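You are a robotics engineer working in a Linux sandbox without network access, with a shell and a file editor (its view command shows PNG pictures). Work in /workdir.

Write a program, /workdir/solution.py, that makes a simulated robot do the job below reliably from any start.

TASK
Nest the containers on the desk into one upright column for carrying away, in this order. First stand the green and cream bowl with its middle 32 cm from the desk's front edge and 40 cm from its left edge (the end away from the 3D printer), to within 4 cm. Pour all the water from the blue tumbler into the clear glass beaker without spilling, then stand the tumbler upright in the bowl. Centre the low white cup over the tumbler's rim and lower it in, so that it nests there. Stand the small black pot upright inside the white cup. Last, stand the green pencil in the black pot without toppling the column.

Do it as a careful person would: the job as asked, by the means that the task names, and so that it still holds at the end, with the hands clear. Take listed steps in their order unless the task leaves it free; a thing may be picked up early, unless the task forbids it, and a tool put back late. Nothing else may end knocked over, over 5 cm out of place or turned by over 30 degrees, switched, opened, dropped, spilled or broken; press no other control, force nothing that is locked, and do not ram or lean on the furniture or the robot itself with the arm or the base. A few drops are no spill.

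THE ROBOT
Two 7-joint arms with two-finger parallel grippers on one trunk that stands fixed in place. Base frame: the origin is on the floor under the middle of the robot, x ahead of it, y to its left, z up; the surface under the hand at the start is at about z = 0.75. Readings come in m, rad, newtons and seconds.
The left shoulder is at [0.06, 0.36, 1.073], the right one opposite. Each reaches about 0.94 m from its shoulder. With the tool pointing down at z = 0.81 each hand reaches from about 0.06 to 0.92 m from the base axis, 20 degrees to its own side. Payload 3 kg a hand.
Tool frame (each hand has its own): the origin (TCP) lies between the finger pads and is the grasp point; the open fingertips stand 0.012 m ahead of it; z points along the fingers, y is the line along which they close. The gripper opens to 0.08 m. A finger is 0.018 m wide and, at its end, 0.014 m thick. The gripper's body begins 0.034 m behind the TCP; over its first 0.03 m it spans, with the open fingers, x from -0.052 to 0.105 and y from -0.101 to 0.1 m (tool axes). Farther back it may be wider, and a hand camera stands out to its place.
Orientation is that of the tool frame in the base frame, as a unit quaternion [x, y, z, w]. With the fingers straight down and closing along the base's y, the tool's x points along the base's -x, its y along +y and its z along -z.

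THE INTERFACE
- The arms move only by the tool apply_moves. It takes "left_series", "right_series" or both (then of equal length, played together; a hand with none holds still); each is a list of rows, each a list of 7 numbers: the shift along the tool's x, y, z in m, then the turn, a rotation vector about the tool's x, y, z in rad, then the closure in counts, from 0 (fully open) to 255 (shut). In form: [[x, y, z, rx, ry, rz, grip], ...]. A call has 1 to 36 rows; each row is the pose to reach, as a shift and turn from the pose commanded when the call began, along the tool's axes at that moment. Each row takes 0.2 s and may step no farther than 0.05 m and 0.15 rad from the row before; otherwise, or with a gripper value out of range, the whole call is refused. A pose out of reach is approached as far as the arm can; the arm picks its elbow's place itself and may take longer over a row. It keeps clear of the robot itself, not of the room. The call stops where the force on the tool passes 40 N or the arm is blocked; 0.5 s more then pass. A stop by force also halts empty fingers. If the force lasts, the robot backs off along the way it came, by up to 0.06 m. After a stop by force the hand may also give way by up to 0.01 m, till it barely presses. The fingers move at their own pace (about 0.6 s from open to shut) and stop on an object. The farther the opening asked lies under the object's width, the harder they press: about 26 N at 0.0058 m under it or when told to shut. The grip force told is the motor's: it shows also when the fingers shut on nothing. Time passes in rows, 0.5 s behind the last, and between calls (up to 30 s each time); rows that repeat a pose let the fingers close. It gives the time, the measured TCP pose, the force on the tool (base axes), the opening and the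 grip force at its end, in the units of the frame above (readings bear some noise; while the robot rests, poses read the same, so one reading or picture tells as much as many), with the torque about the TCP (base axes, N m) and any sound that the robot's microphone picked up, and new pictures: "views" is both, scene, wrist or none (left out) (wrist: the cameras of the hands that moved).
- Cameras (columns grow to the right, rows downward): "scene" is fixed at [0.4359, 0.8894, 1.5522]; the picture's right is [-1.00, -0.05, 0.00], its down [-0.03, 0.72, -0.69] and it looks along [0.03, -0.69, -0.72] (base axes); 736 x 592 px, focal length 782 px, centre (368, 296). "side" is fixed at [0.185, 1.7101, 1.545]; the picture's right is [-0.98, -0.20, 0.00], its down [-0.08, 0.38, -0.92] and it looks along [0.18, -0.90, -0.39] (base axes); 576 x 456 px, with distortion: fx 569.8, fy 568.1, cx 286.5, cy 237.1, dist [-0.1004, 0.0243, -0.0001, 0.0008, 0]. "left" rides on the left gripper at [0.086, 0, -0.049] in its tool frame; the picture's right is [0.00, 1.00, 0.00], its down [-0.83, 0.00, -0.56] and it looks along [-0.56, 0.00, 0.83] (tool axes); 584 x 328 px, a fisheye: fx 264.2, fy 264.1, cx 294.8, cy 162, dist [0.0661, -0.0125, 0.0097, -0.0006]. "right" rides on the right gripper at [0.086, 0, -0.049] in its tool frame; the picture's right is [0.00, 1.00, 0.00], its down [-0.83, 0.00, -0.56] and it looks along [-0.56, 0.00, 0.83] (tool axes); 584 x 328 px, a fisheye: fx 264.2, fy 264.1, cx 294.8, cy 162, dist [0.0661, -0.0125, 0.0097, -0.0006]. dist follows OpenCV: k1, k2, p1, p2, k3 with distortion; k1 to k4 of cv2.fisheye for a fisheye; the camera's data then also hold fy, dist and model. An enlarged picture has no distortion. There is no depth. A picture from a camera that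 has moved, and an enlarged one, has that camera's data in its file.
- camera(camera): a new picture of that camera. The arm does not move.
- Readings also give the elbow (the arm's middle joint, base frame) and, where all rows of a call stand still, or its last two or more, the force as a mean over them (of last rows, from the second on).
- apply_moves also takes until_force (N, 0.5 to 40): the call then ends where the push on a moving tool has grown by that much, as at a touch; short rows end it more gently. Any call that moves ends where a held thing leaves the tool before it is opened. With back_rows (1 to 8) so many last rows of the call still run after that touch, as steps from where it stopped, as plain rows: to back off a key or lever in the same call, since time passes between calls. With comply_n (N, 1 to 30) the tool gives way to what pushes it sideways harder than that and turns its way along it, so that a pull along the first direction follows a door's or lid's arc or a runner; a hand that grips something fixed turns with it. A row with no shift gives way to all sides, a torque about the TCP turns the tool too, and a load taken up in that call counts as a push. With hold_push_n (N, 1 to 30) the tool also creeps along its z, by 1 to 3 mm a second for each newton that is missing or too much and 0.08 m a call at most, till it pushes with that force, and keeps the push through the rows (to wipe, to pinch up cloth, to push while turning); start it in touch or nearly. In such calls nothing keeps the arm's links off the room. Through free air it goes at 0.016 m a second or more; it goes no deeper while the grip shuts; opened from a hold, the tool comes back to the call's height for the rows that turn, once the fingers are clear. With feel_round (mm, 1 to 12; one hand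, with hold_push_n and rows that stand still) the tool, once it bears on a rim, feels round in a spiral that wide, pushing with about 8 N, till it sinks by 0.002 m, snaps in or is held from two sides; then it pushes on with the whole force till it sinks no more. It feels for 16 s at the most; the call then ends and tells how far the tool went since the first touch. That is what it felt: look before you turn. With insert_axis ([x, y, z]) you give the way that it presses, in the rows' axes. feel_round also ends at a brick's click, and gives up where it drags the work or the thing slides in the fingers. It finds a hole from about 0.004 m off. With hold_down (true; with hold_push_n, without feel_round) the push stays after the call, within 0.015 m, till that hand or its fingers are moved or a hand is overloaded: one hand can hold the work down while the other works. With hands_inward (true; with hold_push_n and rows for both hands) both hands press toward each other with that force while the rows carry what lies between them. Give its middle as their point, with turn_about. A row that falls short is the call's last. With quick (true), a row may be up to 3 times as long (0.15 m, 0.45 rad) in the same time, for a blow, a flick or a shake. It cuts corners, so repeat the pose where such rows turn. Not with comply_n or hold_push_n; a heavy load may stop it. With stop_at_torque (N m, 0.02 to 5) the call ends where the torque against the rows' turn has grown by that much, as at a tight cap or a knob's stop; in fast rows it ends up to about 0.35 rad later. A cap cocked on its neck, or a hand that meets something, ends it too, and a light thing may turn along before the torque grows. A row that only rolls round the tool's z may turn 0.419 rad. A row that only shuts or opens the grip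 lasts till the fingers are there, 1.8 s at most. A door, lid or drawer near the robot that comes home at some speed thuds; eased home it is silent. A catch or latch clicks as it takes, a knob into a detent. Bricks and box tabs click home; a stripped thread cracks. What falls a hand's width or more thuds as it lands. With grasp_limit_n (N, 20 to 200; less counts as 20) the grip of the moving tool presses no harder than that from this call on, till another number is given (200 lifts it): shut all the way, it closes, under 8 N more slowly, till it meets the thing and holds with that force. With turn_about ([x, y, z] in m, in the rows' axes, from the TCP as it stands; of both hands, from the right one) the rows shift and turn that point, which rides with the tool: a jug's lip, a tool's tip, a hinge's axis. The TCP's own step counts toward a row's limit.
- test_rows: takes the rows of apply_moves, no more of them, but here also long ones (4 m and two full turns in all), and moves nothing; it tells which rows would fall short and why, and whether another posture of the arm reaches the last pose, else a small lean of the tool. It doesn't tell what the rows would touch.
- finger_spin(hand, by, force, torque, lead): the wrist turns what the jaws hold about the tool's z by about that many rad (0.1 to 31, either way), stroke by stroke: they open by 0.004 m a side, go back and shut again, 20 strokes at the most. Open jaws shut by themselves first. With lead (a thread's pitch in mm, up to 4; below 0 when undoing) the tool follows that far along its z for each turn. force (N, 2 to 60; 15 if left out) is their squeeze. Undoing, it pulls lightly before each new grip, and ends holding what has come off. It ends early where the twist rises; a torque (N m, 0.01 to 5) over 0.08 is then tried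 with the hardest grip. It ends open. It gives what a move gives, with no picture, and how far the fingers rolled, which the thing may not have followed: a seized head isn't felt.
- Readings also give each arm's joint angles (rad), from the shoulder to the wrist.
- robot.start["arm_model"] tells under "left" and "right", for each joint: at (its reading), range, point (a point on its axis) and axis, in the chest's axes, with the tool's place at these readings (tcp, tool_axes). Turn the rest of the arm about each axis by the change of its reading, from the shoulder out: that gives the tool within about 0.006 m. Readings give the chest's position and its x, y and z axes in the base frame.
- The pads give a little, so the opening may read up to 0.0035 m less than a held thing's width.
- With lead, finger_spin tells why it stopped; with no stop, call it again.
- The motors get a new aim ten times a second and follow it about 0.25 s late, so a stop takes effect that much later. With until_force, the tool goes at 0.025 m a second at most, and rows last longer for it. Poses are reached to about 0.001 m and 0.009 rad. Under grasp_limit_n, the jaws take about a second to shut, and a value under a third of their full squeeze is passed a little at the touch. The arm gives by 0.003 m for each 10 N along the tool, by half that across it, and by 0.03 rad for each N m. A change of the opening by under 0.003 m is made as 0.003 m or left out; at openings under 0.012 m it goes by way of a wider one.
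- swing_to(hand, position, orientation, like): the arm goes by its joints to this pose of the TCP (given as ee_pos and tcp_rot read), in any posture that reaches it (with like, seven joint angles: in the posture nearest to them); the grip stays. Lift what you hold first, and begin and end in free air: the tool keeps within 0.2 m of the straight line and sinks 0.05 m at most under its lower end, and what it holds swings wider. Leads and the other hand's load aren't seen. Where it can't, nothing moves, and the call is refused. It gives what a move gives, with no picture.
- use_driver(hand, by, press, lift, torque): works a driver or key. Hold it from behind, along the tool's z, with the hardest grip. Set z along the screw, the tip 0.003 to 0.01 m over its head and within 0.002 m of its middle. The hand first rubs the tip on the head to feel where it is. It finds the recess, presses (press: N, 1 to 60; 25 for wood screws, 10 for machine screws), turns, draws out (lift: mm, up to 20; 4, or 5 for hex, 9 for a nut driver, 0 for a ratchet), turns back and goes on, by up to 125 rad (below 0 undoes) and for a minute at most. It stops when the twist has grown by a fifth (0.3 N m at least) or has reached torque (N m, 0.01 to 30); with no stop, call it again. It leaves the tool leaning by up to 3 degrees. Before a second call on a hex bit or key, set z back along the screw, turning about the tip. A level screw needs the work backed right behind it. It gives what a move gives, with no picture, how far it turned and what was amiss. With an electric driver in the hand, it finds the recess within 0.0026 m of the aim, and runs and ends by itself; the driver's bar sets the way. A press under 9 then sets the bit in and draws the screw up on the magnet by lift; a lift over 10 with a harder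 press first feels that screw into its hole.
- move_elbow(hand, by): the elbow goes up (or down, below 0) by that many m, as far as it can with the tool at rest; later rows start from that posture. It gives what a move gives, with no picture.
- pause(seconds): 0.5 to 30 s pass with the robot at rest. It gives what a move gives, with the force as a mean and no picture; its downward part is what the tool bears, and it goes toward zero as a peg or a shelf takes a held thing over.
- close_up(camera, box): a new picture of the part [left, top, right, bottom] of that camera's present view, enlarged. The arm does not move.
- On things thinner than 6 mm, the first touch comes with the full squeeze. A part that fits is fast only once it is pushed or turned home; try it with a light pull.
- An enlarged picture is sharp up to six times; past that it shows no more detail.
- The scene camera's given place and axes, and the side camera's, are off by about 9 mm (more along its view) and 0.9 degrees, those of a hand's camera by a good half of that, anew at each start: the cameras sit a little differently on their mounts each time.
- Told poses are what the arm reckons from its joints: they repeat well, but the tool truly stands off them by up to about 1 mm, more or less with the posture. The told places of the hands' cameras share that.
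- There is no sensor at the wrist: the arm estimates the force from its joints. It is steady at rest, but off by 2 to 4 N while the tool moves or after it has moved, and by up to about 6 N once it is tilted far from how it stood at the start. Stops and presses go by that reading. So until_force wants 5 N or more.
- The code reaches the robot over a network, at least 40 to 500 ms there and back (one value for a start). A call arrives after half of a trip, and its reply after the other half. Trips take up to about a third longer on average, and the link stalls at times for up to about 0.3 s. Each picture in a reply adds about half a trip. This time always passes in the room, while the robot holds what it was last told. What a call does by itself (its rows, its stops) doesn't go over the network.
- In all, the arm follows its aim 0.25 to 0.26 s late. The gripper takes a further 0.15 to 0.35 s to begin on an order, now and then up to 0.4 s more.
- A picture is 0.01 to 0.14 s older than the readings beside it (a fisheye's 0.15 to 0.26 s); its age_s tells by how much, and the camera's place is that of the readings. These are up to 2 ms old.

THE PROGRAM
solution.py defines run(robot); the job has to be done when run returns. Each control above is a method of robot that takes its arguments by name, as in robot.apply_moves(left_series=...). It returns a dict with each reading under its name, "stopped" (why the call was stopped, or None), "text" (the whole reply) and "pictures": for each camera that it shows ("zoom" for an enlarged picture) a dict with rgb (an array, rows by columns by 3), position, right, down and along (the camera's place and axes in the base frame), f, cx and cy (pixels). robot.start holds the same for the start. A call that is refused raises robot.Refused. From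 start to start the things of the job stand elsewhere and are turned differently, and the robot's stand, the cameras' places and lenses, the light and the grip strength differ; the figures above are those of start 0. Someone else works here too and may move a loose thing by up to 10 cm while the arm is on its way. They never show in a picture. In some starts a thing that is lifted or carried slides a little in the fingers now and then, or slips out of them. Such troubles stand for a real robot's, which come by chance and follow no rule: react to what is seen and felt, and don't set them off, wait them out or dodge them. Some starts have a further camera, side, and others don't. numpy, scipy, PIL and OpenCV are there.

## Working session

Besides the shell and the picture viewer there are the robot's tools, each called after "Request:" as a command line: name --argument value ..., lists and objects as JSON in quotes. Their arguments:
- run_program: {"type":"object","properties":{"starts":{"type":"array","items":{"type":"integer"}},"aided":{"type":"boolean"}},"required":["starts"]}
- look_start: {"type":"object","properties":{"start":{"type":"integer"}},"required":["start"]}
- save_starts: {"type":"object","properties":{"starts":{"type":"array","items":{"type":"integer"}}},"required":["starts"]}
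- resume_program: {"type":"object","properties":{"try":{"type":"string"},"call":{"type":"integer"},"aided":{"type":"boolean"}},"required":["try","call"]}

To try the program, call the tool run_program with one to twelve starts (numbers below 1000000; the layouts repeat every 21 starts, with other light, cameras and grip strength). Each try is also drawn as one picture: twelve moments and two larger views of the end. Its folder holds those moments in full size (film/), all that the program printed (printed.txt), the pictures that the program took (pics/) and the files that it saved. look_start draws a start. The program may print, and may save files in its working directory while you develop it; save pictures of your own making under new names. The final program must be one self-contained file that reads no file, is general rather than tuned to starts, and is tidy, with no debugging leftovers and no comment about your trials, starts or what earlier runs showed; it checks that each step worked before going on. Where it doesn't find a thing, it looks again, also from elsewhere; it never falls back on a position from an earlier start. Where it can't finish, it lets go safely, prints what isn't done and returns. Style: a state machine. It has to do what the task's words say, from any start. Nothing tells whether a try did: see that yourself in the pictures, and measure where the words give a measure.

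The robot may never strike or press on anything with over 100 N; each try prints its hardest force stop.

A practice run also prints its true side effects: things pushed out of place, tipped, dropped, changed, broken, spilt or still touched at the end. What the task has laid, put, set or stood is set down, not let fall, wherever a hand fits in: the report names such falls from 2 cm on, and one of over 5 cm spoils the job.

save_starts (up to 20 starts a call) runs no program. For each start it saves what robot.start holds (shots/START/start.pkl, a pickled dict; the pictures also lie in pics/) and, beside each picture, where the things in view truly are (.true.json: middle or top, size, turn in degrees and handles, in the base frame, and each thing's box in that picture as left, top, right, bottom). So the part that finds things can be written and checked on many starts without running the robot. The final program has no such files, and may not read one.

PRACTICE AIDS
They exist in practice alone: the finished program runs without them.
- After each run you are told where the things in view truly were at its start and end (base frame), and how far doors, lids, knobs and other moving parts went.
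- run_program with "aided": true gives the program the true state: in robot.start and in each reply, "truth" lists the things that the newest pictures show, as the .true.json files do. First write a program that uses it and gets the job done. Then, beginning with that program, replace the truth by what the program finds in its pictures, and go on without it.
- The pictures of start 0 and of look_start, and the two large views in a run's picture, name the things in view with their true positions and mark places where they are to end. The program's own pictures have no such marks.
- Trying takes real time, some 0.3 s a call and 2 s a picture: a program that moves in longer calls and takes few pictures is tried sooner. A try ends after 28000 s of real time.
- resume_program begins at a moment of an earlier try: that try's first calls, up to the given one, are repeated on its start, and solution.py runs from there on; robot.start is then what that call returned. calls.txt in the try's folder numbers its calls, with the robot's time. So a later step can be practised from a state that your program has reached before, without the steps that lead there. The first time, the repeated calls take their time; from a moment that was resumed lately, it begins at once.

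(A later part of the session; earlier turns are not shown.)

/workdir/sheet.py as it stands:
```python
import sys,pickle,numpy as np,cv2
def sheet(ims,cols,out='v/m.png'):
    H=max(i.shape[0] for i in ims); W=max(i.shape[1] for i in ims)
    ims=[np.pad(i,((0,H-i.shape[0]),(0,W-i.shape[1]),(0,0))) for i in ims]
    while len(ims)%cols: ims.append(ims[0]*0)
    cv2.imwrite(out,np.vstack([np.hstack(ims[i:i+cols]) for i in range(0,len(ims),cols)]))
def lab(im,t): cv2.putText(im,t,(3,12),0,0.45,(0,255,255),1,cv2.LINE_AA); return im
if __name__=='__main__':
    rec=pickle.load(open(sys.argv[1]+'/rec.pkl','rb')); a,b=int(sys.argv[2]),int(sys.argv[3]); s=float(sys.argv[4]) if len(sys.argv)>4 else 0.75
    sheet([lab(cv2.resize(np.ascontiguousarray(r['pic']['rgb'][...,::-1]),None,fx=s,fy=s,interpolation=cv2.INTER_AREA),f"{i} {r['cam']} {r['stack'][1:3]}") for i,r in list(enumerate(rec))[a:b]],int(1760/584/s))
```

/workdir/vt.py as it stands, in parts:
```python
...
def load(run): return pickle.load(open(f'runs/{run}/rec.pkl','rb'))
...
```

```bash
cd /workdir && cat src/c_plan.py
```

```text
# --------------------------------------------------------------------------------------------
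# Planning

YAWS = np.radians(np.arange(-255, 256, 15.0))
CARRY_HEIGHT = 0.02
HOVER = 0.10
POUR_TILT = np.radians(104)
SWERVES = np.radians([0, -30, 30, -45, 45])
PALM_CLEARANCE = 0.0297
TURN_COST = 0.25


def poses_at(positions, yaw, pitch, roll=0.0):
    return np.column_stack([positions, *np.broadcast_arrays(yaw, pitch, roll)])


def tip_depth(pitch):
    """How far the lowest corner of the fingers lies under the tool's origin."""
    return FINGER_TIP * np.cos(pitch) + FINGER_HALF_WIDTH * np.abs(np.sin(pitch))


def grips(thing):
    """The tool poses from which a thing can be taken, and the opening to come with."""
    shape = thing.shape
    opening = min(2 * shape.rim_radius + 0.026, FULL_OPENING)
    if not thing.upright:
        return lying_grips(thing), opening
    if shape is BOWL:
        yaw, side = pose_grid(YAWS, [-1, 1])
        wall = thing.top + (shape.rim_radius - 0.004) * heading(yaw + side * np.pi / 2) - 0.015 * UP
        return poses_at(wall, yaw, 0.0, side * np.radians(12)), 0.04
    if shape is TUMBLER:
        yaw, pitch = pose_grid(YAWS, np.radians([-30, -42, -55]))
        ahead = np.interp(-pitch, np.radians([30, 42, 55]), [0.003, 0.004, 0.006])
        depth = (PALM_CLEARANCE + ahead + shape.rim_radius * np.sin(pitch)) / np.cos(pitch)
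        poses = poses_at(thing.top - np.outer(depth, UP), yaw, pitch)
        return shifted(poses, -ahead[:, None] * frame(poses)[..., 2]), opening
    yaw, pitch = pose_grid(YAWS, np.radians(np.arange(-40, 41, 10)))
    depth = 0.0135 - tip_depth(pitch)
    return poses_at(thing.top - np.outer(depth, UP) - 0.004 * np.sin(pitch)[:, None] * heading(yaw), yaw, pitch), opening


def lying_grips(thing):
    """Grips that lean toward the end that is to be on top, so that the hand can stand it up."""
    poses = []
    for lying in (thing, thing.reversed()) if thing.shape is PENCIL else (thing,):
        from_top = [0.035, 0.05] if thing.shape is PENCIL else [0.3 * thing.shape.height]
        half_turns, lean, back = pose_grid(np.arange(-2, 3), np.radians([15, 25, 35, 45]), from_top)
        toward_foot = np.arctan2(-lying.axis[1], -lying.axis[0])
        pads = lying.top - np.outer(back, lying.axis) - 0.005 * np.outer(np.sin(lean), heading(toward_foot))
        pads[:, 2] = np.maximum(pads[:, 2] + 0.003, DESK_Z + 0.0007 + tip_depth(lean))
        poses.append(poses_at(pads, toward_foot + np.pi * half_turns, np.where(half_turns % 2, -lean, lean)))
    poses = np.concatenate(poses)
    return poses[np.abs(poses[:, 3]) <= YAWS[-1]]


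def as_held(thing, pose):
    """The thing in tool axes.  Of a pencil, the end toward the hand counts as the top."""
    held = thing.in_tool(pose)
    return held.reversed() if thing.shape is PENCIL and held.axis[2] > 0 else held


def standing_poses(held, foot, yaws):
    """The tool poses at which a held thing stands upright with its foot at a point."""
    poses = poses_at(np.zeros((len(yaws), 3)), yaws, *tilt_of(held.axis))
    return shifted(poses, foot - frame(poses) @ held.foot)


def pouring_paths(held, beaker, yaws, swerve):
    """For each yaw, the poses that tip the held tumbler with its lip over the beaker.
    The water leaves on the camera's side, `swerve` off the middle between the fingers."""
    tilts = np.linspace(0, POUR_TILT, 19)
    stages = np.radians([0, 30, 45, 60, 90])
    short_of_middle = np.interp(tilts, stages, [0.054, 0.021, 0.014, 0.012, 0.012])
    over_rim = np.interp(tilts, stages, [CARRY_HEIGHT + 0.003, 0.040, 0.034, 0.027, 0.021])
    over_rim += 0.008 * np.sin(swerve) ** 2 * np.sin(tilts)
    toward = heading(np.pi + swerve)
    upright = frame([0, 0, 0, 0, *tilt_of(held.axis)])
    lip = held.top + TUMBLER.rim_radius * toward @ upright
    path = np.array([pose_from(over * UP - short * toward - axes @ lip, axes, 0.0) for short, over, axes
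                     in zip(short_of_middle, over_rim, turn(np.cross(UP, toward), tilts) @ upright)])
    positions = beaker.top + path[:, :3] @ np.swapaxes(turn(UP, yaws), 1, 2)
    return np.concatenate([positions, path[:, 3:] + np.multiply.outer(yaws, [1, 0, 0])[:, None]], 2)


def strain(gap, slack):
    """The cost of passing obstacles by `gap` metres and joint limits by `slack` radians."""
    cost = 0.02 / np.clip(gap, 1e-3, 0.05) + 0.3 / np.clip(slack, 1e-3, 0.8)
    return np.where((gap > 0.003) & (slack > 0.06), cost, np.inf)


class Planner:
    """Chooses grips, placings and ways that keep the arm in reach and clear of the room."""

    def __init__(self, room):
        self.room = room

    def path_costs(self, arm, paths, gap):
        """The cost of each path, given the gap that the hand has along it."""
        costs = np.full(len(paths), np.inf)
        clear = gap > 0.003
        if clear.any():
            postures, slack = arm.trace_afresh(paths[clear])
            link_gap = self.room.gap(arm.links(postures)).min(1)
            costs[clear] = strain(np.minimum(gap[clear], 0.4 * link_gap), slack.min(1))
        return costs

    def grip_costs(self, arm, thing):
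        poses, opening = grips(thing)
        paths = raised(poses[:, None], np.array([0, 0.03, 0.06, HOVER]))
        around = self.room.stacked if thing.shape in self.room.stacked else [thing.shape]
        hand = carried(paths, HAND)
        gap = np.minimum(self.room.gap(hand, [thing.shape]), self.room.gap(carried(paths, fingers(opening)), around))
        gap = np.minimum(gap, height_over_desk(hand)).min(1)
        return poses, self.path_costs(arm, paths, gap) + (poses[:, 4] ** 2 * 1.5 if thing.upright else 0)

    def standing_costs(self, arm, held, foot):
        """For each yaw, the cost of lowering the held thing onto `foot` and leaving it."""
        paths = raised(standing_poses(held, foot, YAWS)[:, None], np.array([0, 0.04, 0.085]))
        skip = [held.shape]
        tips = fingers(min(2 * held.shape.rim_radius + 0.02, FULL_OPENING))
        gap = np.minimum(self.room.gap(carried(paths, HAND), skip),
                         self.room.gap(carried(paths, tips), skip + self.room.stacked))
        return self.path_costs(arm, paths, np.minimum(gap, height_over_desk(carried(paths, HAND))).min(1))

    def pours(self, arm, held):
        """All paths for pouring, swerve by swerve and yaw by yaw, and their costs."""
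        paths = np.concatenate([pouring_paths(held, self.room.things[BEAKER], YAWS, swerve) for swerve in SWERVES])
        hand = carried(paths[:, ::2], np.concatenate([HAND, fingers(2 * TUMBLER.rim_radius)]))
        tumbler = carried(paths[:, ::2], held.spheres())
        gap = np.minimum(self.room.gap(hand, [TUMBLER]), self.room.gap(tumbler, [TUMBLER, BEAKER])).min(1)
        over_desk = self.room.within_desk(tumbler[:, 0, 0, :3], TUMBLER.foot_radius)
        costs = self.path_costs(arm, paths[:, ::2], gap) + np.where(over_desk, 0, 1.5)
        return paths, costs + np.repeat(SWERVES ** 2, len(YAWS))

    def pouring_costs(self, arm, held):
        """For each yaw, the cost of the best way to pour."""
        return self.pours(arm, held)[1].reshape(len(SWERVES), -1).min(0)

    def best_grip(self, arms, thing, stages):
        """The arm and pose for taking a thing, such that all later stages can be done too.
        A stage is a function of the arm and the held thing that gives a cost for each yaw."""
        best, choice = np.inf, None
        turning = TURN_COST * np.abs(YAWS[:, None] - YAWS)
        for arm in arms:
            poses, costs = self.grip_costs(arm, thing)
            outlook = {}
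            for index in np.argsort(costs):
                pose = poses[index]
                cost = costs[index] + 0.4 * TURN_COST * abs(pose[3] - arm.pose[3])
                if cost + 0.75 * len(stages) >= best:
                    continue
                held = as_held(thing, pose)
                key = (*np.round(held.foot, 2), *np.round(held.axis, 1))
                if key not in outlook:
                    outlook[key] = np.zeros(len(YAWS))
                    for stage in reversed(stages):
                        outlook[key] = stage(arm, held) + (outlook[key] + turning).min(1)
                cost += (outlook[key] + TURN_COST * np.abs(YAWS - pose[3])).min()
                if cost < best:
                    best, choice = cost, (arm, pose)
        if choice is None:
            raise Setback(f"no arm has a clear grip on the {thing.shape.name}")
        return choice

    @staticmethod
    def ranked(arm, goals, costs, purpose):
        """The indices of the goals that can be used, the easiest first."""
        total = costs + TURN_COST * np.abs(goals[:, 3] - arm.pose[3])
        order = np.argsort(total)[:np.isfinite(total).sum()]
        if not len(order):
            raise Setback(f"the {arm.side} arm has no clear way to {purpose}")
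        return order

    @staticmethod
    def tracks(start, goal):
        """Level tracks from start to goal: the straight one and others that bow to the side."""
        part = np.linspace(0, 1, 41)
        line = np.linspace(start, goal, len(part))
        along = unit((goal - start) * [1, 1, 0, 0, 0, 0] + [1e-6, 0, 0, 0, 0, 0])[:3]
        bows = [np.zeros_like(part)]
        for peak in (0.15, 0.5, 0.85):
            bump = np.interp(part, [0, max(peak - 0.15, 0.12), min(peak + 0.15, 0.88), 1], [0, 1, 1, 0])
            bows += [width * side * bump for width in (0.03, 0.06, 0.10, 0.16) for side in (-1, 1)]
        return shifted(line, np.multiply.outer(bows, np.cross(UP, along)))

    def way(self, arm, goal):
        """Waypoints to a goal, or None.  A held thing stays low and goes round what it can."""
        start, held = arm.pose, arm.held
        spheres = np.concatenate([HAND, fingers(max(arm.width, FULL_OPENING * (1 - arm.closure / 255)))]
                                 + ([held.spheres()] if held else []))
        skip = [held.shape] if held else []
        paths = self.tracks(start, goal)
        steps = np.diff(paths, axis=1)
        strides = np.linalg.norm(steps[..., :2], axis=2) + 0.08 * np.linalg.norm(steps[..., 3:], axis=2)
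        gone = np.pad(np.cumsum(strides, 1), ((0, 0), (1, 0)))
        left = gone[:, -1:] - gone
        widest = 0.02 if held else 0.04
        first, last = np.clip(self.room.gap(carried(np.array([start, goal]), spheres), skip) - 0.001, 0.002, widest)
        margin = np.minimum(np.minimum(first + 0.2 * gone, last + 0.2 * left), widest)

        body = carried(paths, spheres)
        lowest = paths[..., 2] - height_over_desk(body) + CARRY_HEIGHT if held else paths[..., 2]
        need = np.maximum(lowest, paths[..., 2] + self.room.lift_needed(body, margin, skip))
        need[:, 0], need[:, -1] = np.maximum(need[:, 0], start[2]), np.maximum(need[:, -1], goal[2])
        need = ndimage.maximum_filter1d(need, 3, axis=1)
        paths[..., 2] = (need[:, None, :] - 1.5 * np.abs(gone[:, :, None] - gone[:, None, :])).max(2)

        climb = paths[..., 2] - lowest
        costs = gone[:, -1] + np.abs(np.diff(paths[..., 2])).sum(1)
        if held:
            off_desk = ~self.room.within_desk(paths[..., :3] + frame(paths) @ held.middle, 0.02)
            costs += ((20 * climb + 10 * off_desk)[:, 1:] * strides).sum(1)
        paths = np.concatenate([np.linspace(np.broadcast_to(start, paths[:, 0].shape), paths[:, 0], 3, axis=1)[:, 1:],
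                                paths[:, 1:], np.broadcast_to(goal, paths[:, :1].shape)], 1)
        postures, slack = arm.trace(paths, arm.read("joint angles"))
        gap, link_gap = self.room.gap(carried(paths, spheres), skip), self.room.gap(arm.links(postures))
        usable = ((gap[:, 2:-1] > 0.001).all(1) & (slack[:, 2:] > 0.02).all(1)
                  & (link_gap.min(1) > np.minimum(link_gap[:, 0] - 0.003, 0.01)))
        return paths[np.argmin(np.where(usable, costs, np.inf))] if usable.any() else None
```

```bash
cd /workdir && cat src/d_job.py; cat shim.py; cat vt.py; cat solution.py
```

```text
# --------------------------------------------------------------------------------------------
# The job

class State(Enum):
    SURVEY = auto()
    MAKE_ROOM = auto()
    PLACE_BOWL = auto()
    POUR = auto()
    STAND_TUMBLER = auto()
    NEST_CUP = auto()
    STAND_POT = auto()
    STAND_PENCIL = auto()
    INSPECT = auto()
    RECOVER = auto()
    DONE = auto()
    GIVE_UP = auto()


STACKING = {TUMBLER: State.STAND_TUMBLER, CUP: State.NEST_CUP, POT: State.STAND_POT, PENCIL: State.STAND_PENCIL}
MOST_SETBACKS = 14
TOUCH = 7.0

# Views of the desk for the left hand; the right hand takes their mirror images.
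SURVEY_POSES = np.array([(0.50, 0.22, 1.10, 0, -15), (0.56, 0.22, 1.07, -90, -10), (0.62, 0.16, 1.08, -175, -15)], float)


class Job:
    def __init__(self, robot):
        self.link = Link(robot)
        self.arms = [Arm(self.link, "left"), Arm(self.link, "right")]
        self.room = Room()
        self.eyes = Eyes(self.link, self.room)
        self.planner = Planner(self.room)
        self.poured = False
        self.setbacks = 0

    def run(self):
        steps = {
            State.SURVEY: self.survey,
            State.MAKE_ROOM: self.make_room,
            State.PLACE_BOWL: self.place_bowl,
            State.POUR: self.pour,
            State.STAND_TUMBLER: lambda: self.stack(TUMBLER),
            State.NEST_CUP: lambda: self.stack(CUP),
            State.STAND_POT: lambda: self.stack(POT),
            State.STAND_PENCIL: lambda: self.stack(PENCIL),
            State.INSPECT: self.inspect,
            State.RECOVER: self.recover,
        }
        state = State.SURVEY
        while state in steps:
            print(f"{self.link.readings['clock']:6.1f} s  {state.name}")
            try:
                state = steps[state]()
            except Setback as setback:
                print(f"          setback: {setback}")
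                self.setbacks += 1
                state = State.RECOVER if self.setbacks <= MOST_SETBACKS else State.GIVE_UP
        if state is State.GIVE_UP:
            self.give_up()

    def next_state(self):
        """The first step of the job that is not done yet."""
        if BOWL not in self.room.stacked:
            return State.PLACE_BOWL
        if not self.poured:
            return State.POUR
        return next((state for shape, state in STACKING.items() if shape not in self.room.stacked), State.INSPECT)

    # ---- states

    def survey(self):
        views = []
        for arm in self.arms:
            for x, y, z, yaw, pitch in SURVEY_POSES:
                arm.aim_opening(FULL_OPENING)
                self.clear_for(arm)
                y = y if arm.side == "left" else 0.17 - y
                arm.go(np.array([x, y, z, np.radians(yaw) * arm.outward, np.radians(pitch), 0]), FREE)
                views.append(self.eyes.look(arm))
        self.eyes.survey(views)
        return self.next_state()

    def make_room(self):
        """Set aside whatever stands on the bowl's place."""
        for shape in self.in_the_way(self.bowl_place()):
            foot = self.free_place(shape)
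            arm = self.take(shape, lambda arm, held: self.planner.standing_costs(arm, held, foot))
            self.put(arm, lambda: foot)
        return State.PLACE_BOWL

    def place_bowl(self):
        foot = self.bowl_place()
        if self.in_the_way(foot):
            return State.MAKE_ROOM
        arm = self.take(BOWL, lambda arm, held: self.planner.standing_costs(arm, held, foot))
        self.put(arm, self.bowl_place)
        if not self.bowl_is_placed():
            raise Setback("the bowl is not at its place")
        self.room.stacked = [BOWL]
        return self.next_state()

    def pour(self):
        arm = self.take(TUMBLER, self.planner.pouring_costs,
                        lambda arm, held: self.planner.standing_costs(arm, held, self.seat(TUMBLER)))
        for _ in range(4):
            beaker, held = self.room.things[BEAKER], arm.held
            paths, costs = self.planner.pours(arm, held)
            order = self.planner.ranked(arm, paths[:, 0], costs, "pour")
            swerve, yaw = divmod(order[self.travel(arm, paths[order, 0], BRIMFUL)], len(YAWS))
            self.eyes.refresh(self.check_grip(arm), BEAKER)
            if self.room.things[BEAKER].distance_to(beaker) < 0.006 and arm.held.distance_to(held) < 0.004:
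                break
        else:
            raise Setback("the tumbler does not come to rest beside the beaker")
        path = pouring_paths(arm.held, self.room.things[BEAKER], YAWS, SWERVES[swerve])[yaw]
        arm.go(path, POURING)
        self.link.call("pause", seconds=3.0)
        self.eyes.look(arm)
        arm.go(path[::-1], BRIMFUL)
        self.poured = True
        self.check_grip(arm)
        return self.next_state()

    def stack(self, shape):
        """Put the next thing into the column."""
        arm = next((arm for arm in self.arms if arm.held), None)
        if arm is None:
            arm = self.take(shape, lambda arm, held: self.planner.standing_costs(arm, held, self.seat(shape)))
        self.put(arm, lambda: self.seat(shape), into=self.room.stacked[-1])
        return self.next_state()

    def inspect(self):
        arm = max(self.arms, key=lambda arm: arm.pose[0])
        foot = self.room.things[BOWL].foot
        self.travel(arm, [[*(foot - 0.09 * heading(yaw) + 0.25 * UP), yaw, 0, 0] for yaw in np.radians([0, 45, -45, 90, -90])], FREE)
        self.eyes.look(arm)
        for arm in self.arms:
            self.park(arm)
        return State.DONE

    def recover(self):
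        for arm in self.arms:
            self.let_go(arm)
        for arm in self.arms:
            if np.linalg.norm(arm.pose[:3] - arm.rest[:3]) > 0.02:
                self.eyes.refresh(self.eyes.look(arm))
        return self.next_state()

    def give_up(self):
        for arm in self.arms:
            self.let_go(arm)
            self.park(arm)

    # ---- places

    def bowl_place(self):
        """The place asked for, or up to 15 mm beside it where that leaves more room."""
        x, y = pose_grid(*[np.linspace(-0.015, 0.015, 7)] * 2)
        feet = self.room.on_desk(BOWL_SPOT[0] + x, BOWL_SPOT[1] + y)
        probe = np.concatenate([feet, np.zeros((len(feet), 1))], 1)[:, None]
        room = np.minimum(self.room.gap(probe, [BOWL]) - BOWL.rim_radius, 0.025)
        off = np.hypot(x, y)
        if room[off <= 0.015].max() < 0.014:
            return self.room.on_desk(*BOWL_SPOT)
        return feet[np.argmax(np.where(off <= 0.015, room - 0.3 * off, -1))]

    def bowl_is_placed(self):
        return np.linalg.norm(self.room.things[BOWL].foot - self.room.on_desk(*BOWL_SPOT)) < 0.03

    def in_the_way(self, foot):
        """The things of the column that a bowl standing at `foot` would come too near."""
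        probe = np.array([[*foot, BOWL.rim_radius]])
        return [shape for shape in COLUMN[1:]
                if self.room.gap(probe, [other for other in self.room.things if other is not shape]) < 0.013]

    def free_place(self, shape):
        """A bare spot on the desk, near the thing and well clear of all else and of the bowl's place."""
        feet = self.room.on_desk(*pose_grid(np.arange(0.09, 0.40, 0.015), np.arange(-0.62, -0.1, 0.015)))
        probe = np.concatenate([feet, np.zeros((len(feet), 1))], 1)[:, None]
        from_bowl = np.linalg.norm(feet - self.room.on_desk(*BOWL_SPOT), axis=1) - BOWL.rim_radius
        room = np.minimum(self.room.gap(probe, [shape]), from_bowl) - shape.rim_radius
        merit = np.minimum(room, 0.06) - 0.15 * np.linalg.norm(feet - self.room.things[shape].foot, axis=1)
        usable = (room > 0.025) & self.eyes.is_bare(feet, shape.foot_radius)
        if not usable.any():
            raise Setback(f"there is no free place for the {shape.name}")
        return feet[np.argmax(np.where(usable, merit, -1))]

    def seat(self, shape):
        """Where the foot of a thing comes to rest in the column."""
        under = self.room.things[COLUMN[COLUMN.index(shape) - 1]]
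        return under.foot + under.shape.floor * under.axis

    # ---- moves

    def park(self, arm):
        if np.linalg.norm(arm.pose[:3] - arm.rest[:3]) < 0.02:
            return
        if self.room.corner is not None and arm.pose[2] < 1.04:
            self.travel(arm, [[0.42, 0.06 + 0.22 * arm.outward, 1.08, 0, 0, 0]], FREE)
        arm.go(np.array([[0.38, 0.06 + 0.30 * arm.outward, 1.12, 0, 0, 0], arm.rest]), FREE)

    def clear_for(self, arm):
        for other in self.arms:
            if other is not arm:
                self.park(other)

    def travel(self, arm, goals, pace):
        """Go to the first of the goals that has a clear way, and give its index."""
        for index, goal in enumerate(np.array(goals, float)[:8]):
            way = self.planner.way(arm, goal)
            if way is not None:
                arm.go(way, pace)
                return index
        raise Setback(f"the {arm.side} arm has no clear way")

    def approach(self, shape, stages):
        """Bring an open hand to just over a thing, looking on the way.  Gives the arm and the grip."""
        for _ in range(5):
            planned = dict(self.room.things)
            arm, pose = self.planner.best_grip(self.arms, planned[shape], stages)
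            self.clear_for(arm)
            arm.aim_opening(grips(planned[shape])[1])
            self.travel(arm, [raised(pose, HOVER)], FREE)
            for height in (0.038, None):
                self.eyes.refresh(self.eyes.look(arm), shape)
                if any(self.room.things[other].distance_to(thing) > 0.012 for other, thing in planned.items()):
                    arm.go(raised(arm.pose, pose[2] + HOVER - arm.pose[2]), CARRY)
                    break
                poses = grips(self.room.things[shape])[0]
                pose = poses[np.argmin(np.linalg.norm(poses - pose, axis=1))]
                if height is None:
                    return arm, pose
                arm.go(raised(pose, height), CARRY)
        raise Setback(f"the {shape.name} does not stay where it was seen")

    def take(self, shape, *stages):
        """Grip a thing and lift it just off the desk.  Gives the arm that holds it."""
        arm, pose = self.approach(shape, stages)
        thing = self.room.things[shape]
        arm.go(raised(pose, 0.033), CREEP)
        if arm.glide(pose, CREEP, until_force=TOUCH + 2) and arm.pose[2] > pose[2] + 0.002:
            raise Setback(f"the fingers met something on the way down to the {shape.name}")
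        self.eyes.refresh(self.eyes.look(arm), shape)
        if self.room.things[shape].distance_to(thing) > 0.006:
            raise Setback(f"the {shape.name} is no longer between the fingers")
        arm.set_opening(0)
        arm.held = as_held(thing, arm.pose)
        if shape is not BOWL:
            arm.held = arm.held.moved(-arm.held.middle * [0, 1, 0])
        self.check_width(arm)
        arm.go(raised(arm.pose, CARRY_HEIGHT), CREEP)
        self.check_grip(arm)
        return arm

    @staticmethod
    def check_width(arm):
        shape = arm.held.shape
        least, most = (0.0012, 0.012) if shape is BOWL else (1.6 * shape.rim_radius - 0.002, 2 * shape.rim_radius + 0.005)
        if not least < arm.width < most:
            raise Setback(f"the {shape.name} is not between the fingers")

    def check_grip(self, arm):
        """See how the held thing lies in the fingers now.  Gives the picture."""
        self.check_width(arm)
        view = self.eyes.look(arm)
        before, arm.held = arm.held, self.eyes.held_thing(view, arm)
        if arm.held.distance_to(before) > (0.016 if before.shape is BOWL else 0.007):
            raise Setback(f"the {before.shape.name} slid in the fingers")
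        return view

    def put(self, arm, foot, into=None):
        """Stand the held thing with its foot at the point that the function `foot` gives."""
        shape = arm.held.shape
        pace = BRIMFUL if shape is TUMBLER and not self.poured else CARRY
        for _ in range(4):
            planned = foot()
            over = max(self.room.things[other].top[2] for other in self.room.stacked) - planned[2] if into else 0.0
            goals = raised(standing_poses(arm.held, planned, YAWS), over + CARRY_HEIGHT)
            costs = self.planner.standing_costs(arm, arm.held, planned)
            order = self.planner.ranked(arm, goals, costs, f"stand the {shape.name}")
            yaw = YAWS[order[self.travel(arm, goals[order], pace)]]
            self.eyes.refresh(self.check_grip(arm))
            if np.linalg.norm(foot() - planned) < 0.008:
                break
        else:
            raise Setback(f"the place for the {shape.name} does not stay where it was seen")
        seated = standing_poses(arm.held, foot(), np.array([yaw]))[0]
        arm.go(raised(seated, over + 0.008), CREEP)
        lowest = raised(seated, -0.004)
        if into in (TUMBLER, CUP):
            lowest[2] = max(lowest[2], self.room.things[TUMBLER].top[2] + 0.001 + tip_depth(seated[4]))
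        arm.glide(lowest, CREEP, until_force=TOUCH)
        if arm.pose[2] > max(lowest[2], seated[2]) + (0.014 if into in (CUP, POT) else 0.005):
            arm.go(raised(seated, over + CARRY_HEIGHT), CREEP)
            raise Setback(f"the {shape.name} met something on the way down")
        self.check_width(arm)
        self.release(arm)
        self.room.things[shape] = Thing(shape, foot(), UP)
        if into:
            self.room.stacked.append(shape)
        self.eyes.refresh(self.eyes.look(arm), shape)

    def release(self, arm):
        """Open the fingers and draw the hand back."""
        shape = arm.held.shape
        arm.set_opening(0.04 if shape is BOWL else arm.width + 0.018)
        arm.held = None
        pose = arm.pose
        if shape is PENCIL:
            pose = shifted(pose, -0.05 * frame(pose)[:, 2])
            arm.go(np.array([pose, raised(pose, 0.03)]), CREEP)
        else:
            arm.go(np.array([raised(pose, 0.03)]), CREEP)
            arm.go(raised(pose, 0.085), CARRY)

    def let_go(self, arm):
        """Set down whatever the hand still holds, open it and lift it clear."""
        if arm.held is not None:
            try:
                self.check_width(arm)
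            except Setback:
                arm.held = None
        if arm.held is not None:
            thing = arm.held.in_base(arm.pose)
            drop = height_over_desk(thing.spheres())
            arm.glide(raised(arm.pose, -drop - 0.004), CREEP, until_force=TOUCH)
            self.room.things[thing.shape] = arm.held.in_base(arm.pose)
            self.release(arm)
        elif arm.pose[2] < 0.92:
            arm.go(raised(arm.pose, 0.08), CARRY)


def run(robot):
    Job(robot).run()
"""dev shim: records calls, logs truth, optionally replaces Eyes by the truth"""
import sys,pickle,time,shutil,numpy as np
from scipy.spatial.transform import Rotation as Rot
np.set_printoptions(precision=4,suppress=True,linewidth=200)
NAMES={'bowl':'BOWL','water tumbler':'TUMBLER','lab beaker':'BEAKER','desiccant cup':'CUP','printed pot':'POT','pencil':'PENCIL','spray bottle':'BOTTLE'}
class Rec:
    def __init__(s,robot):
        s.r=robot; s.start=robot.start; s.Refused=robot.Refused; s.truth={}; s.rec=[]; s.L=dict(robot.start); s.n=0; s.job=None; s.note(robot.start); s.seen=dict(s.truth); s.tag=''
    def note(s,r):
        for t in r.get('truth') or []:
            s.truth[t['name']+('_top' if 'top' in t else '')]=t
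    def __getattr__(s,name):
        f=getattr(s.r,name)
        def g(**k):
            r=f(**k); s.n+=1; s.note(r); s.L.update({a:b for a,b in r.items() if a not in('pictures','truth')})
            fr=sys._getframe(1); st=[]
            while fr and len(st)<12:
                if 'main' in fr.f_code.co_filename: st.append(fr.f_code.co_name)
                fr=fr.f_back
            st=[x for x in st if x not in('call','play','glide','go','run','<lambda>')]
            J=s.job
            for c,p in (r.get('pictures') or {}).items():
                s.rec.append(dict(n=s.n,cam=k.get('camera'),kind=c,pic=p,L={a:b for a,b in s.L.items() if a not in('arm_model','text','pictures','truth')},truth={a:b for a,b in s.truth.items() if a in NAMES or a=='black desk top_top'},stack=st,
                    held={a.side:(a.held.shape.name,a.held.foot,a.held.axis) for a in J.arms if a.held} if J else {},stacked=[x.name for x in J.room.stacked] if J else []))
            if name in('apply_moves','pause'):
                h='left' if 'left_series' in k else 'right'
                if name=='pause' and J: h=next((a.side for a in J.arms if a.held),'left')
                msg=f"    #{s.n} t={s.L['clock']} {'<'.join(st[:3])} {h[0]} n={len(k.get(h+'_series',[]))} p={np.round(s.L[h+'_ee_pos'],3).tolist()} w={s.L[h+'_width']}"
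                if J:
                    a=J.arms[h=='right']; msg+=f" ypr={np.degrees(a.pose[3:]).round().tolist()} q={np.round(s.L[h+'_joint angles'],1).tolist()}"
                    if a.held:
                        nm=[n for n,v in NAMES.items() if v.lower()==a.held.shape.name][0]
                        if nm in s.truth:
                            t=s.truth[nm]; R=Rot.from_quat(s.L[h+'_tcp_rot']).as_matrix()
                            msg+=f" heldErr={((R.T@(np.array(t['centre'])-s.L[h+'_ee_pos'])-a.held.middle)*1000).round().tolist()} tilt={t['tilt']}"
                print(msg)
                for l in r['text'].split('\n'):
                    if any(w in l for w in('stopped','reach','sound','heard','short','thud','clear of')): print('      !!',l[:170])
                for n in NAMES:
                    if n in s.truth:
                        c=np.array(s.truth[n]['centre']); held=J and any(a.held and a.held.shape.name==NAMES[n].lower() for a in J.arms)
                        if n in s.seen and not held and np.linalg.norm(c-s.seen[n]['centre'])>0.0025: print('      ** MOVED',n,s.seen[n]['centre'],'->',c.tolist(),'tilt',s.truth[n].get('tilt'))
                        s.seen[n]=s.truth[n]
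            return r
        return g
def true_thing(M,name,t):
    sh=getattr(M,NAMES[name]); c=np.array(t['centre'])
    if name=='pencil' and c[2]<0.76: ax=-M.heading(np.radians(t['yaw']))
    elif name=='spray bottle': return M.Thing(sh,np.array([c[0],c[1],0.75]),M.UP)
    else: ax=M.UP
    return M.Thing(sh,c-ax*sh.height/2,ax)
def truth_eyes(M,rec):
    class TE:
        def __init__(s,link,room): s.link,s.room=link,room
        def look(s,arm): s.link.call('camera',camera=arm.side); return arm
        def survey(s,views):
            s.room.corner=np.array(rec.truth['black desk top_top']['top'])+[-.3,.38,0]; s.refresh(None)
            s.room.things.setdefault(M.BOTTLE,M.Thing(M.BOTTLE,s.room.on_desk(.228,-.69),M.UP))
        def refresh(s,view,focus=None):
            for n in NAMES:
                if n in rec.truth and not any(a.held and a.held.shape is getattr(M,NAMES[n]) for a in rec.job.arms): s.room.things[getattr(M,NAMES[n])]=true_thing(M,n,rec.truth[n])
        def look_for_beaker(s,arm):
            o=[a for a in rec.job.arms if a is not arm][0]; s.link.call('camera',camera='scene'); s.refresh(None)
        def is_bare(s,feet,r): return np.ones(len(feet),bool)
        def held_thing(s,view,arm):
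            n=[n for n,v in NAMES.items() if getattr(M,v) is arm.held.shape][0]
            c=M.frame(arm.pose).T@(np.array(rec.truth[n]['centre'])-arm.pose[:3])
            if n=='bowl': return M.Thing(M.BOWL,arm.held.foot+(c-arm.held.middle),arm.held.axis)
            return arm.held.moved(c-arm.held.middle)
    return TE
def run(robot,truth=False,hook=None):
    out=sys.stdout; sys.stdout=open('log.txt','w',buffering=1)
    shutil.copy('/workdir/main.py','main_used.py'); sys.path.insert(0,'/workdir'); import main as M
    rec=Rec(robot)
    if truth: M.Eyes=truth_eyes(M,rec)
    t=time.time(); c=time.process_time()
    try:
        job=M.Job(rec); rec.job=job
        if hook: hook(M,job,rec)
        job.run()
        print('setbacks',job.setbacks,file=out)
    except Exception:
        import traceback; traceback.print_exc(file=sys.stdout); print('EXC',file=out)
    finally:
        print('real',round(time.time()-t),'cpu',round(time.process_time()-c))
        pickle.dump(rec.rec,open('rec.pkl','wb'))
"""vision test helpers"""
import pickle,glob,numpy as np,cv2,shim,main as M
from sheet import sheet,lab
from scipy.spatial.transform import Rotation as Rot
def load(run): return pickle.load(open(f'runs/{run}/rec.pkl','rb'))
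RUNS=sorted(f.split('/')[1] for f in glob.glob('runs/01[12]*/rec.pkl'))
def truth(r):
    return {getattr(M,shim.NAMES[n]):shim.true_thing(M,n,t) for n,t in r['truth'].items() if n in shim.NAMES}
def pose(r):
    h=r['cam']; return M.pose_from(np.array(r['L'][h+'_ee_pos']),Rot.from_quat(r['L'][h+'_tcp_rot']).as_matrix(),0.)
def held(r):
    if r['cam'] in r['held']:
        n,f,a=r['held'][r['cam']]; return M.Thing([s for s in M.COLUMN if s.name==n][0],f,a)
def view(r,mounts):
    v=M.View(r['pic'],mounts[r['cam']],pose(r),r['L'][r['cam']+'_width'],held(r)); v.rgb=r['pic']['rgb']; return v
SH={'place_bowl':M.BOWL,'pour':M.TUMBLER}
def target(r):
    for k in SH:
        if k in r['stack']: return SH[k]
    return M.COLUMN[len(r['stacked'])] if len(r['stacked'])<5 else None
def draw(v,things,s=1.5,g=0.6,dots=True):
    im=(255*(v.rgb[...,::-1]/255)**g).astype(np.uint8); m=np.isnan(v.logs[...,0]); im[m]=im[m]//2+np.uint8([60,0,60])
    im=cv2.resize(im,None,fx=s,fy=s,interpolation=cv2.INTER_CUBIC)
    for t in things:
        p,n,sh=M.outline(t,v.place,36)
        for u in v.project(p[sh]):
            if abs(u).max()<2000: cv2.circle(im,tuple((((u+.5)*s-.5)*16).astype(int)),16,(0,0,255),-1,cv2.LINE_AA,4)
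    return im
import sys; sys.path.insert(0,'/workdir')
import shim
def run(robot): shim.run(robot,truth=True)
```

```bash
cd /workdir; echo ------; cat t13.py; echo -----; cat t8.py; echo ----; cat sim.py; cat simall.sh; cat sheet.py
```

```text
------
from vt import *
import collections
ref=pickle.load(open('ref.pkl','rb')); res=collections.defaultdict(list)
for run in RUNS[4:]:
    rec=load(run)
    for r in rec[6:]:
        if not r['held'] or 'check_grip' not in r['stack']: continue
        v=view(r,ref[run]); b=v.held[0]
        if b.shape in (M.BOWL,M.PENCIL): continue
        o=[]
        for d in (0,.006,.016):
            v.held=[b.moved(d*M.UP)]; o.append(f"{M.Eyes.held_thing(v).in_base(v.pose).distance_to(b)*1000:.0f}")
        res[b.shape.name,r['stack'][1]].append(','.join(o))
for k in sorted(res): print(k,' '.join(res[k]))
res=collections.defaultdict(list)
for run in RUNS[4:]:
    rec=load(run)
    for r in rec[6:]:
        k=len(r['stacked'])
        if k==0 or 'take' in r['stack'] or 'pour' in r['stack']: continue
        v=view(r,ref[run]); T=truth(r); kind='held' if r['held'] else 'final' if 'inspect' in r['stack'] else 'after'
        for j in range(0,min(k+1,5)):
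            sh=M.COLUMN[j]
            if r['held'] and j==k: continue
            room=M.Room(); room.corner=np.array(r['truth']['black desk top_top']['top'])+[-.3,.38,0]; room.things={s:t for s,t in T.items() if not(v.held and s is v.held[0].shape)}; room.stacked=list(M.COLUMN[:k]); E=M.Eyes(None,room)
            if k==5: room.things.pop(M.PENCIL)
            if j==0: ok=E.confirm([v],sh)
            else:
                L=M.LIKELY; M.LIKELY=-1; E.seek_in_column([v],sh); M.LIKELY=L
            f=room.things[sh]; sc=E.screened([v],sh,True); shown=M.replace(f,shape=M.IN_COLUMN.get(sh,sh))
            e=(f.middle-np.array(r['truth'][[n for n,x in shim.NAMES.items() if getattr(M,x) is sh][0]]['centre']))*1000
            res[k,kind,j,sh.name].append(f"({np.hypot(*e[:2]):.0f},{e[2]:.0f}|{M.merit(sc,shown):.2f},{M.in_view(sc,shown):.1f})" if j<k else f"no:{M.merit(sc,shown):.2f}")
for k in sorted(res): print(k,' '.join(res[k]))
-----
from vt import *
import time,sys
for run in RUNS:
    rec=load(run); n=sum(1 for r in rec[:8] if r['stack'][:1]!=['x'] and ('survey' in r['stack'])); T=truth(rec[n-1]); room=M.Room(); E=M.Eyes(None,room)
    vs=[view(r,E.mounts) for r in rec[:n]]; t=time.time()
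    marks=E.calibrate(vs); t1=time.time(); d=E.find_desk(vs); t2=time.time()
    c=np.array(rec[n-1]['truth']['black desk top_top']['top'])+[-.3,.38,0]
    out=f"{run[4:]} desk {np.round((room.corner-c)[:2]*1000,0)} {np.degrees(np.arcsin(room.desk_axes[1,0])):.1f} "
    for m in marks: room.things[m.shape]=m
    for sh in (M.BOWL,M.TUMBLER,M.CUP,M.BOTTLE,M.PENCIL,M.POT,M.BEAKER):
        bare=[v.without([x for s,x in room.things.items() if s is not sh]) for v in vs]
        f=room.things.get(sh) or E.search(bare,sh,sh is M.PENCIL); room.things[sh]=f
        tr=T.get(sh) or M.Thing(sh,room.on_desk(.228,-.69),M.UP)
        m=M.merit(bare,f); out+=f"{sh.name[:3]} {np.linalg.norm(f.middle-tr.middle)*1000:.1f}({m[0]:.2f},{m[1]:.1f}) "
    print(out,f"t {t1-t:.1f} {t2-t1:.1f} {time.time()-t2:.1f}",flush=True)
----
"""offline kinematic mock to test planner"""
import sys,pickle,json,time,numpy as np, main as M, shim
from scipy.spatial.transform import Rotation as Rot
def load(s):
    d=pickle.load(open(f'shots/{s}/start.pkl','rb')); T={}
    for c in ['scene','left','right','side']:
        for t in json.load(open(f'shots/{s}/pics/000_{c}.true.json'))['things']: T.setdefault(t['name']+('_top' if 'top' in t else ''),t)
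    d['truth']=list(T.values()); return d,T
class Mock:
    class Refused(Exception): pass
    def __init__(s,k,jit=None):
        s.start,s.T=load(k); s.L=dict(s.start); s.job=None; s.minslack=9; s.rows=0
        if jit: jit(s.T)
    def reply(s): return {**s.L,'truth':[dict(t) for t in s.T.values()],'pictures':{},'stopped':None,'text':''}
    def camera(s,camera): return s.reply()
    def move_elbow(s,hand,by): return s.reply()
    def pause(s,seconds): return s.reply()
    def apply_moves(s,left_series=None,right_series=None,until_force=None,**k):
        h='left' if left_series else 'right'; rows=np.array(left_series or right_series); a=s.job.arms[h=='right']
        assert len(rows)<=36; st=np.diff(np.vstack([np.zeros(7),rows]),axis=0); assert np.linalg.norm(st[:,:3],axis=1).max()<0.05
        Rs=Rot.from_rotvec(np.vstack([np.zeros(3),rows[:,3:6]])); assert (Rs[:-1].inv()*Rs[1:]).magnitude().max()<0.15
        p=np.array(s.L[h+'_ee_pos']); R=Rot.from_quat(s.L[h+'_tcp_rot']).as_matrix(); q=np.array(s.L[h+'_joint angles'])[None]
        for r in rows:
            P=p+R@r[:3]; Q=R@Rot.from_rotvec(r[3:6]).as_matrix()
            for _ in range(2): q,e=a.step_toward(q,P[None],Q[None])
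            s.minslack=min(s.minslack,(q-a.low).min(),(a.high-q).min(),q[0,3]-0.47)
        s.L[h+'_ee_pos']=P.tolist(); s.L[h+'_tcp_rot']=Rot.from_matrix(Q).as_quat().tolist(); s.L[h+'_joint angles']=q[0].tolist(); s.L['clock']=round(s.L['clock']+0.2*len(rows)+0.8,1)
        g=rows[-1,6]
        if g<255: s.L[h+'_width']=round(0.08*(1-g/255),4)
        else:
            n=min(shim.NAMES,key=lambda n: np.linalg.norm(np.array(s.T[n]['centre'])-P)-(0.06 if n=='bowl' else 0) if n in s.T else 9) if not a.held else [n for n,v in shim.NAMES.items() if getattr(M,v) is a.held.shape][0]
            s.L[h+'_width']=0.0035 if n=='bowl' else round(2*getattr(M,shim.NAMES[n]).rim_radius-0.001,4)
            if a.held:
                c=P+Q@a.held.middle
                s.T[n]={**s.T[n],'centre':c.round(4).tolist()}
        return s.reply()
def go(k,verbose=False,jit=None):
    import io,contextlib
    m=Mock(k,jit); rec=shim.Rec(m); M.Eyes=shim.truth_eyes(M,rec); job=M.Job(rec); rec.job=m.job=job
    t=time.time(); f=io.StringIO()
    with contextlib.redirect_stdout(sys.stdout if verbose else f): job.run()
    o=f.getvalue()
    gr=[l.split()[3][0]+l.split('ypr=')[1].split(']')[0].replace('.0','').replace(' ','')+']' for l in o.split('\n') if 'set_opening' in l or 'pour' in l and 'n=0' in l]
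    print(k,'t',m.L['clock'],'cpu',round(time.time()-t),'slack',round(m.minslack,2),' '.join(gr),set(l.strip() for l in o.split('\n') if 'setback' in l))
    return job
if __name__=='__main__':
    a=sys.argv[1:]
    for k in (range(21) if not a else map(int,a)): go(k,len(a)==1)
cd /workdir; sh build.sh
for i in 0 1; do OMP_NUM_THREADS=1 timeout 560 python3 -c "
import sim
for k in range($i,21,2): sim.go(k)" > v/s$i.txt 2>&1 & done; wait; sort -n v/s0.txt v/s1.txt | sed 's/,-0\]/]/g; s/,0\]/]/g; s/set()//' | cut -c1-300
import sys,pickle,numpy as np,cv2
def sheet(ims,cols,out='v/m.png'):
    H=max(i.shape[0] for i in ims); W=max(i.shape[1] for i in ims)
    ims=[np.pad(i,((0,H-i.shape[0]),(0,W-i.shape[1]),(0,0))) for i in ims]
    while len(ims)%cols: ims.append(ims[0]*0)
    cv2.imwrite(out,np.vstack([np.hstack(ims[i:i+cols]) for i in range(0,len(ims),cols)]))
def lab(im,t): cv2.putText(im,t,(3,12),0,0.45,(0,255,255),1,cv2.LINE_AA); return im
if __name__=='__main__':
    rec=pickle.load(open(sys.argv[1]+'/rec.pkl','rb')); a,b=int(sys.argv[2]),int(sys.argv[3]); s=float(sys.argv[4]) if len(sys.argv)>4 else 0.75
    sheet([lab(cv2.resize(np.ascontiguousarray(r['pic']['rgb'][...,::-1]),None,fx=s,fy=s,interpolation=cv2.INTER_AREA),f"{i} {r['cam']} {r['stack'][1:3]}") for i,r in list(enumerate(rec))[a:b]],int(1760/584/s))
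```

View /workdir/start0/pics/000_scene.png

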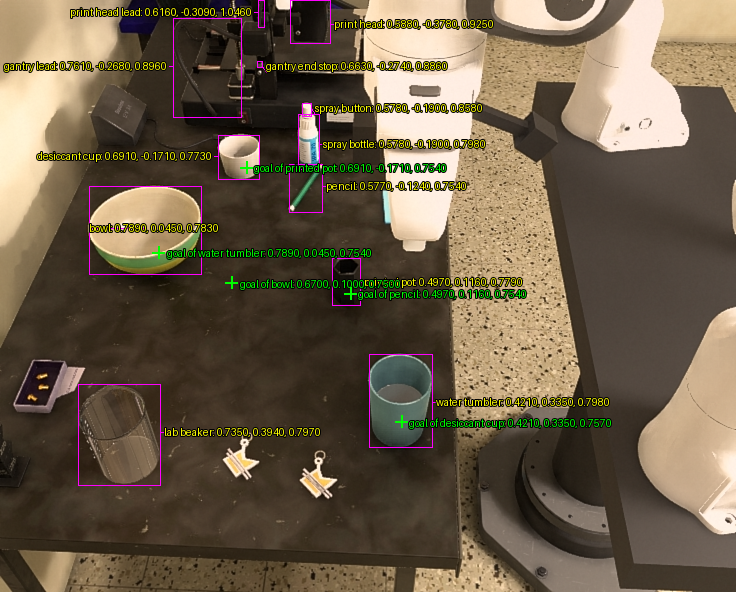

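```bash
cd /workdir && ls runs; python3 - <<'E'
import pickle
rec=pickle.load(open('runs/012_start5/rec.pkl','rb'))
for i,r in enumerate(rec): print(i,r['cam'],r['stack'][:4],list(r['held'].values())[0][0] if r['held'] else '',r['stacked'])
E
python3 sheet.py runs/012_start5 10 42 0.6
```

```text
003_start0
004_start0
005_start0
006_start0
006_start21
006_start42
007_start0
008_start0
008_start21
009_start21
010_start0
011_start0
011_start1
011_start2
011_start4
012_start10
012_start11
012_start3
012_start5
012_start6
012_start7
012_start8
012_start9
0 left ['survey']  []
1 left ['survey']  []
2 left ['survey']  []
3 right ['survey']  []
4 right ['survey']  []
5 right ['survey']  []
6 left ['approach', 'take', 'place_bowl']  []
7 left ['approach', 'take', 'place_bowl']  []
8 left ['take', 'place_bowl']  []
9 left ['check_grip', 'take', 'place_bowl'] bowl []
10 left ['check_grip', 'put', 'place_bowl'] bowl []
11 left ['put', 'place_bowl']  []
12 left ['approach', 'take', 'pour']  ['bowl']
13 left ['approach', 'take', 'pour']  ['bowl']
14 left ['take', 'pour']  ['bowl']
15 left ['check_grip', 'take', 'pour'] tumbler ['bowl']
16 left ['check_grip', 'pour'] tumbler ['bowl']
17 left ['pour'] tumbler ['bowl']
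18 left ['check_grip', 'pour'] tumbler ['bowl']
19 left ['check_grip', 'put', 'stack'] tumbler ['bowl']
20 left ['put', 'stack']  ['bowl', 'tumbler']
21 right ['approach', 'take', 'stack']  ['bowl', 'tumbler']
22 right ['approach', 'take', 'stack']  ['bowl', 'tumbler']
23 right ['take', 'stack']  ['bowl', 'tumbler']
24 right ['check_grip', 'take', 'stack'] cup ['bowl', 'tumbler']
25 right ['check_grip', 'put', 'stack'] cup ['bowl', 'tumbler']
26 right ['put', 'stack']  ['bowl', 'tumbler', 'cup']
27 right ['approach', 'take', 'stack']  ['bowl', 'tumbler', 'cup']
28 right ['approach', 'take', 'stack']  ['bowl', 'tumbler', 'cup']
29 right ['take', 'stack']  ['bowl', 'tumbler', 'cup']
30 right ['check_grip', 'take', 'stack'] pot ['bowl', 'tumbler', 'cup']
31 right ['check_grip', 'put', 'stack'] pot ['bowl', 'tumbler', 'cup']
32 right ['put', 'stack']  ['bowl', 'tumbler', 'cup', 'pot']
33 left ['approach', 'take', 'stack']  ['bowl', 'tumbler', 'cup', 'pot']
34 left ['approach', 'take', 'stack']  ['bowl', 'tumbler', 'cup', 'pot']
35 left ['approach', 'take', 'stack']  ['bowl', 'tumbler', 'cup', 'pot']
36 left ['approach', 'take', 'stack']  ['bowl', 'tumbler', 'cup', 'pot']
37 left ['take', 'stack']  ['bowl', 'tumbler', 'cup', 'pot']
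38 left ['check_grip', 'take', 'stack'] pencil ['bowl', 'tumbler', 'cup', 'pot']
39 left ['check_grip', 'put', 'stack'] pencil ['bowl', 'tumbler', 'cup', 'pot']
40 left ['put', 'stack']  ['bowl', 'tumbler', 'cup', 'pot', 'pencil']
41 left ['inspect']  ['bowl', 'tumbler', 'cup', 'pot', 'pencil']
```

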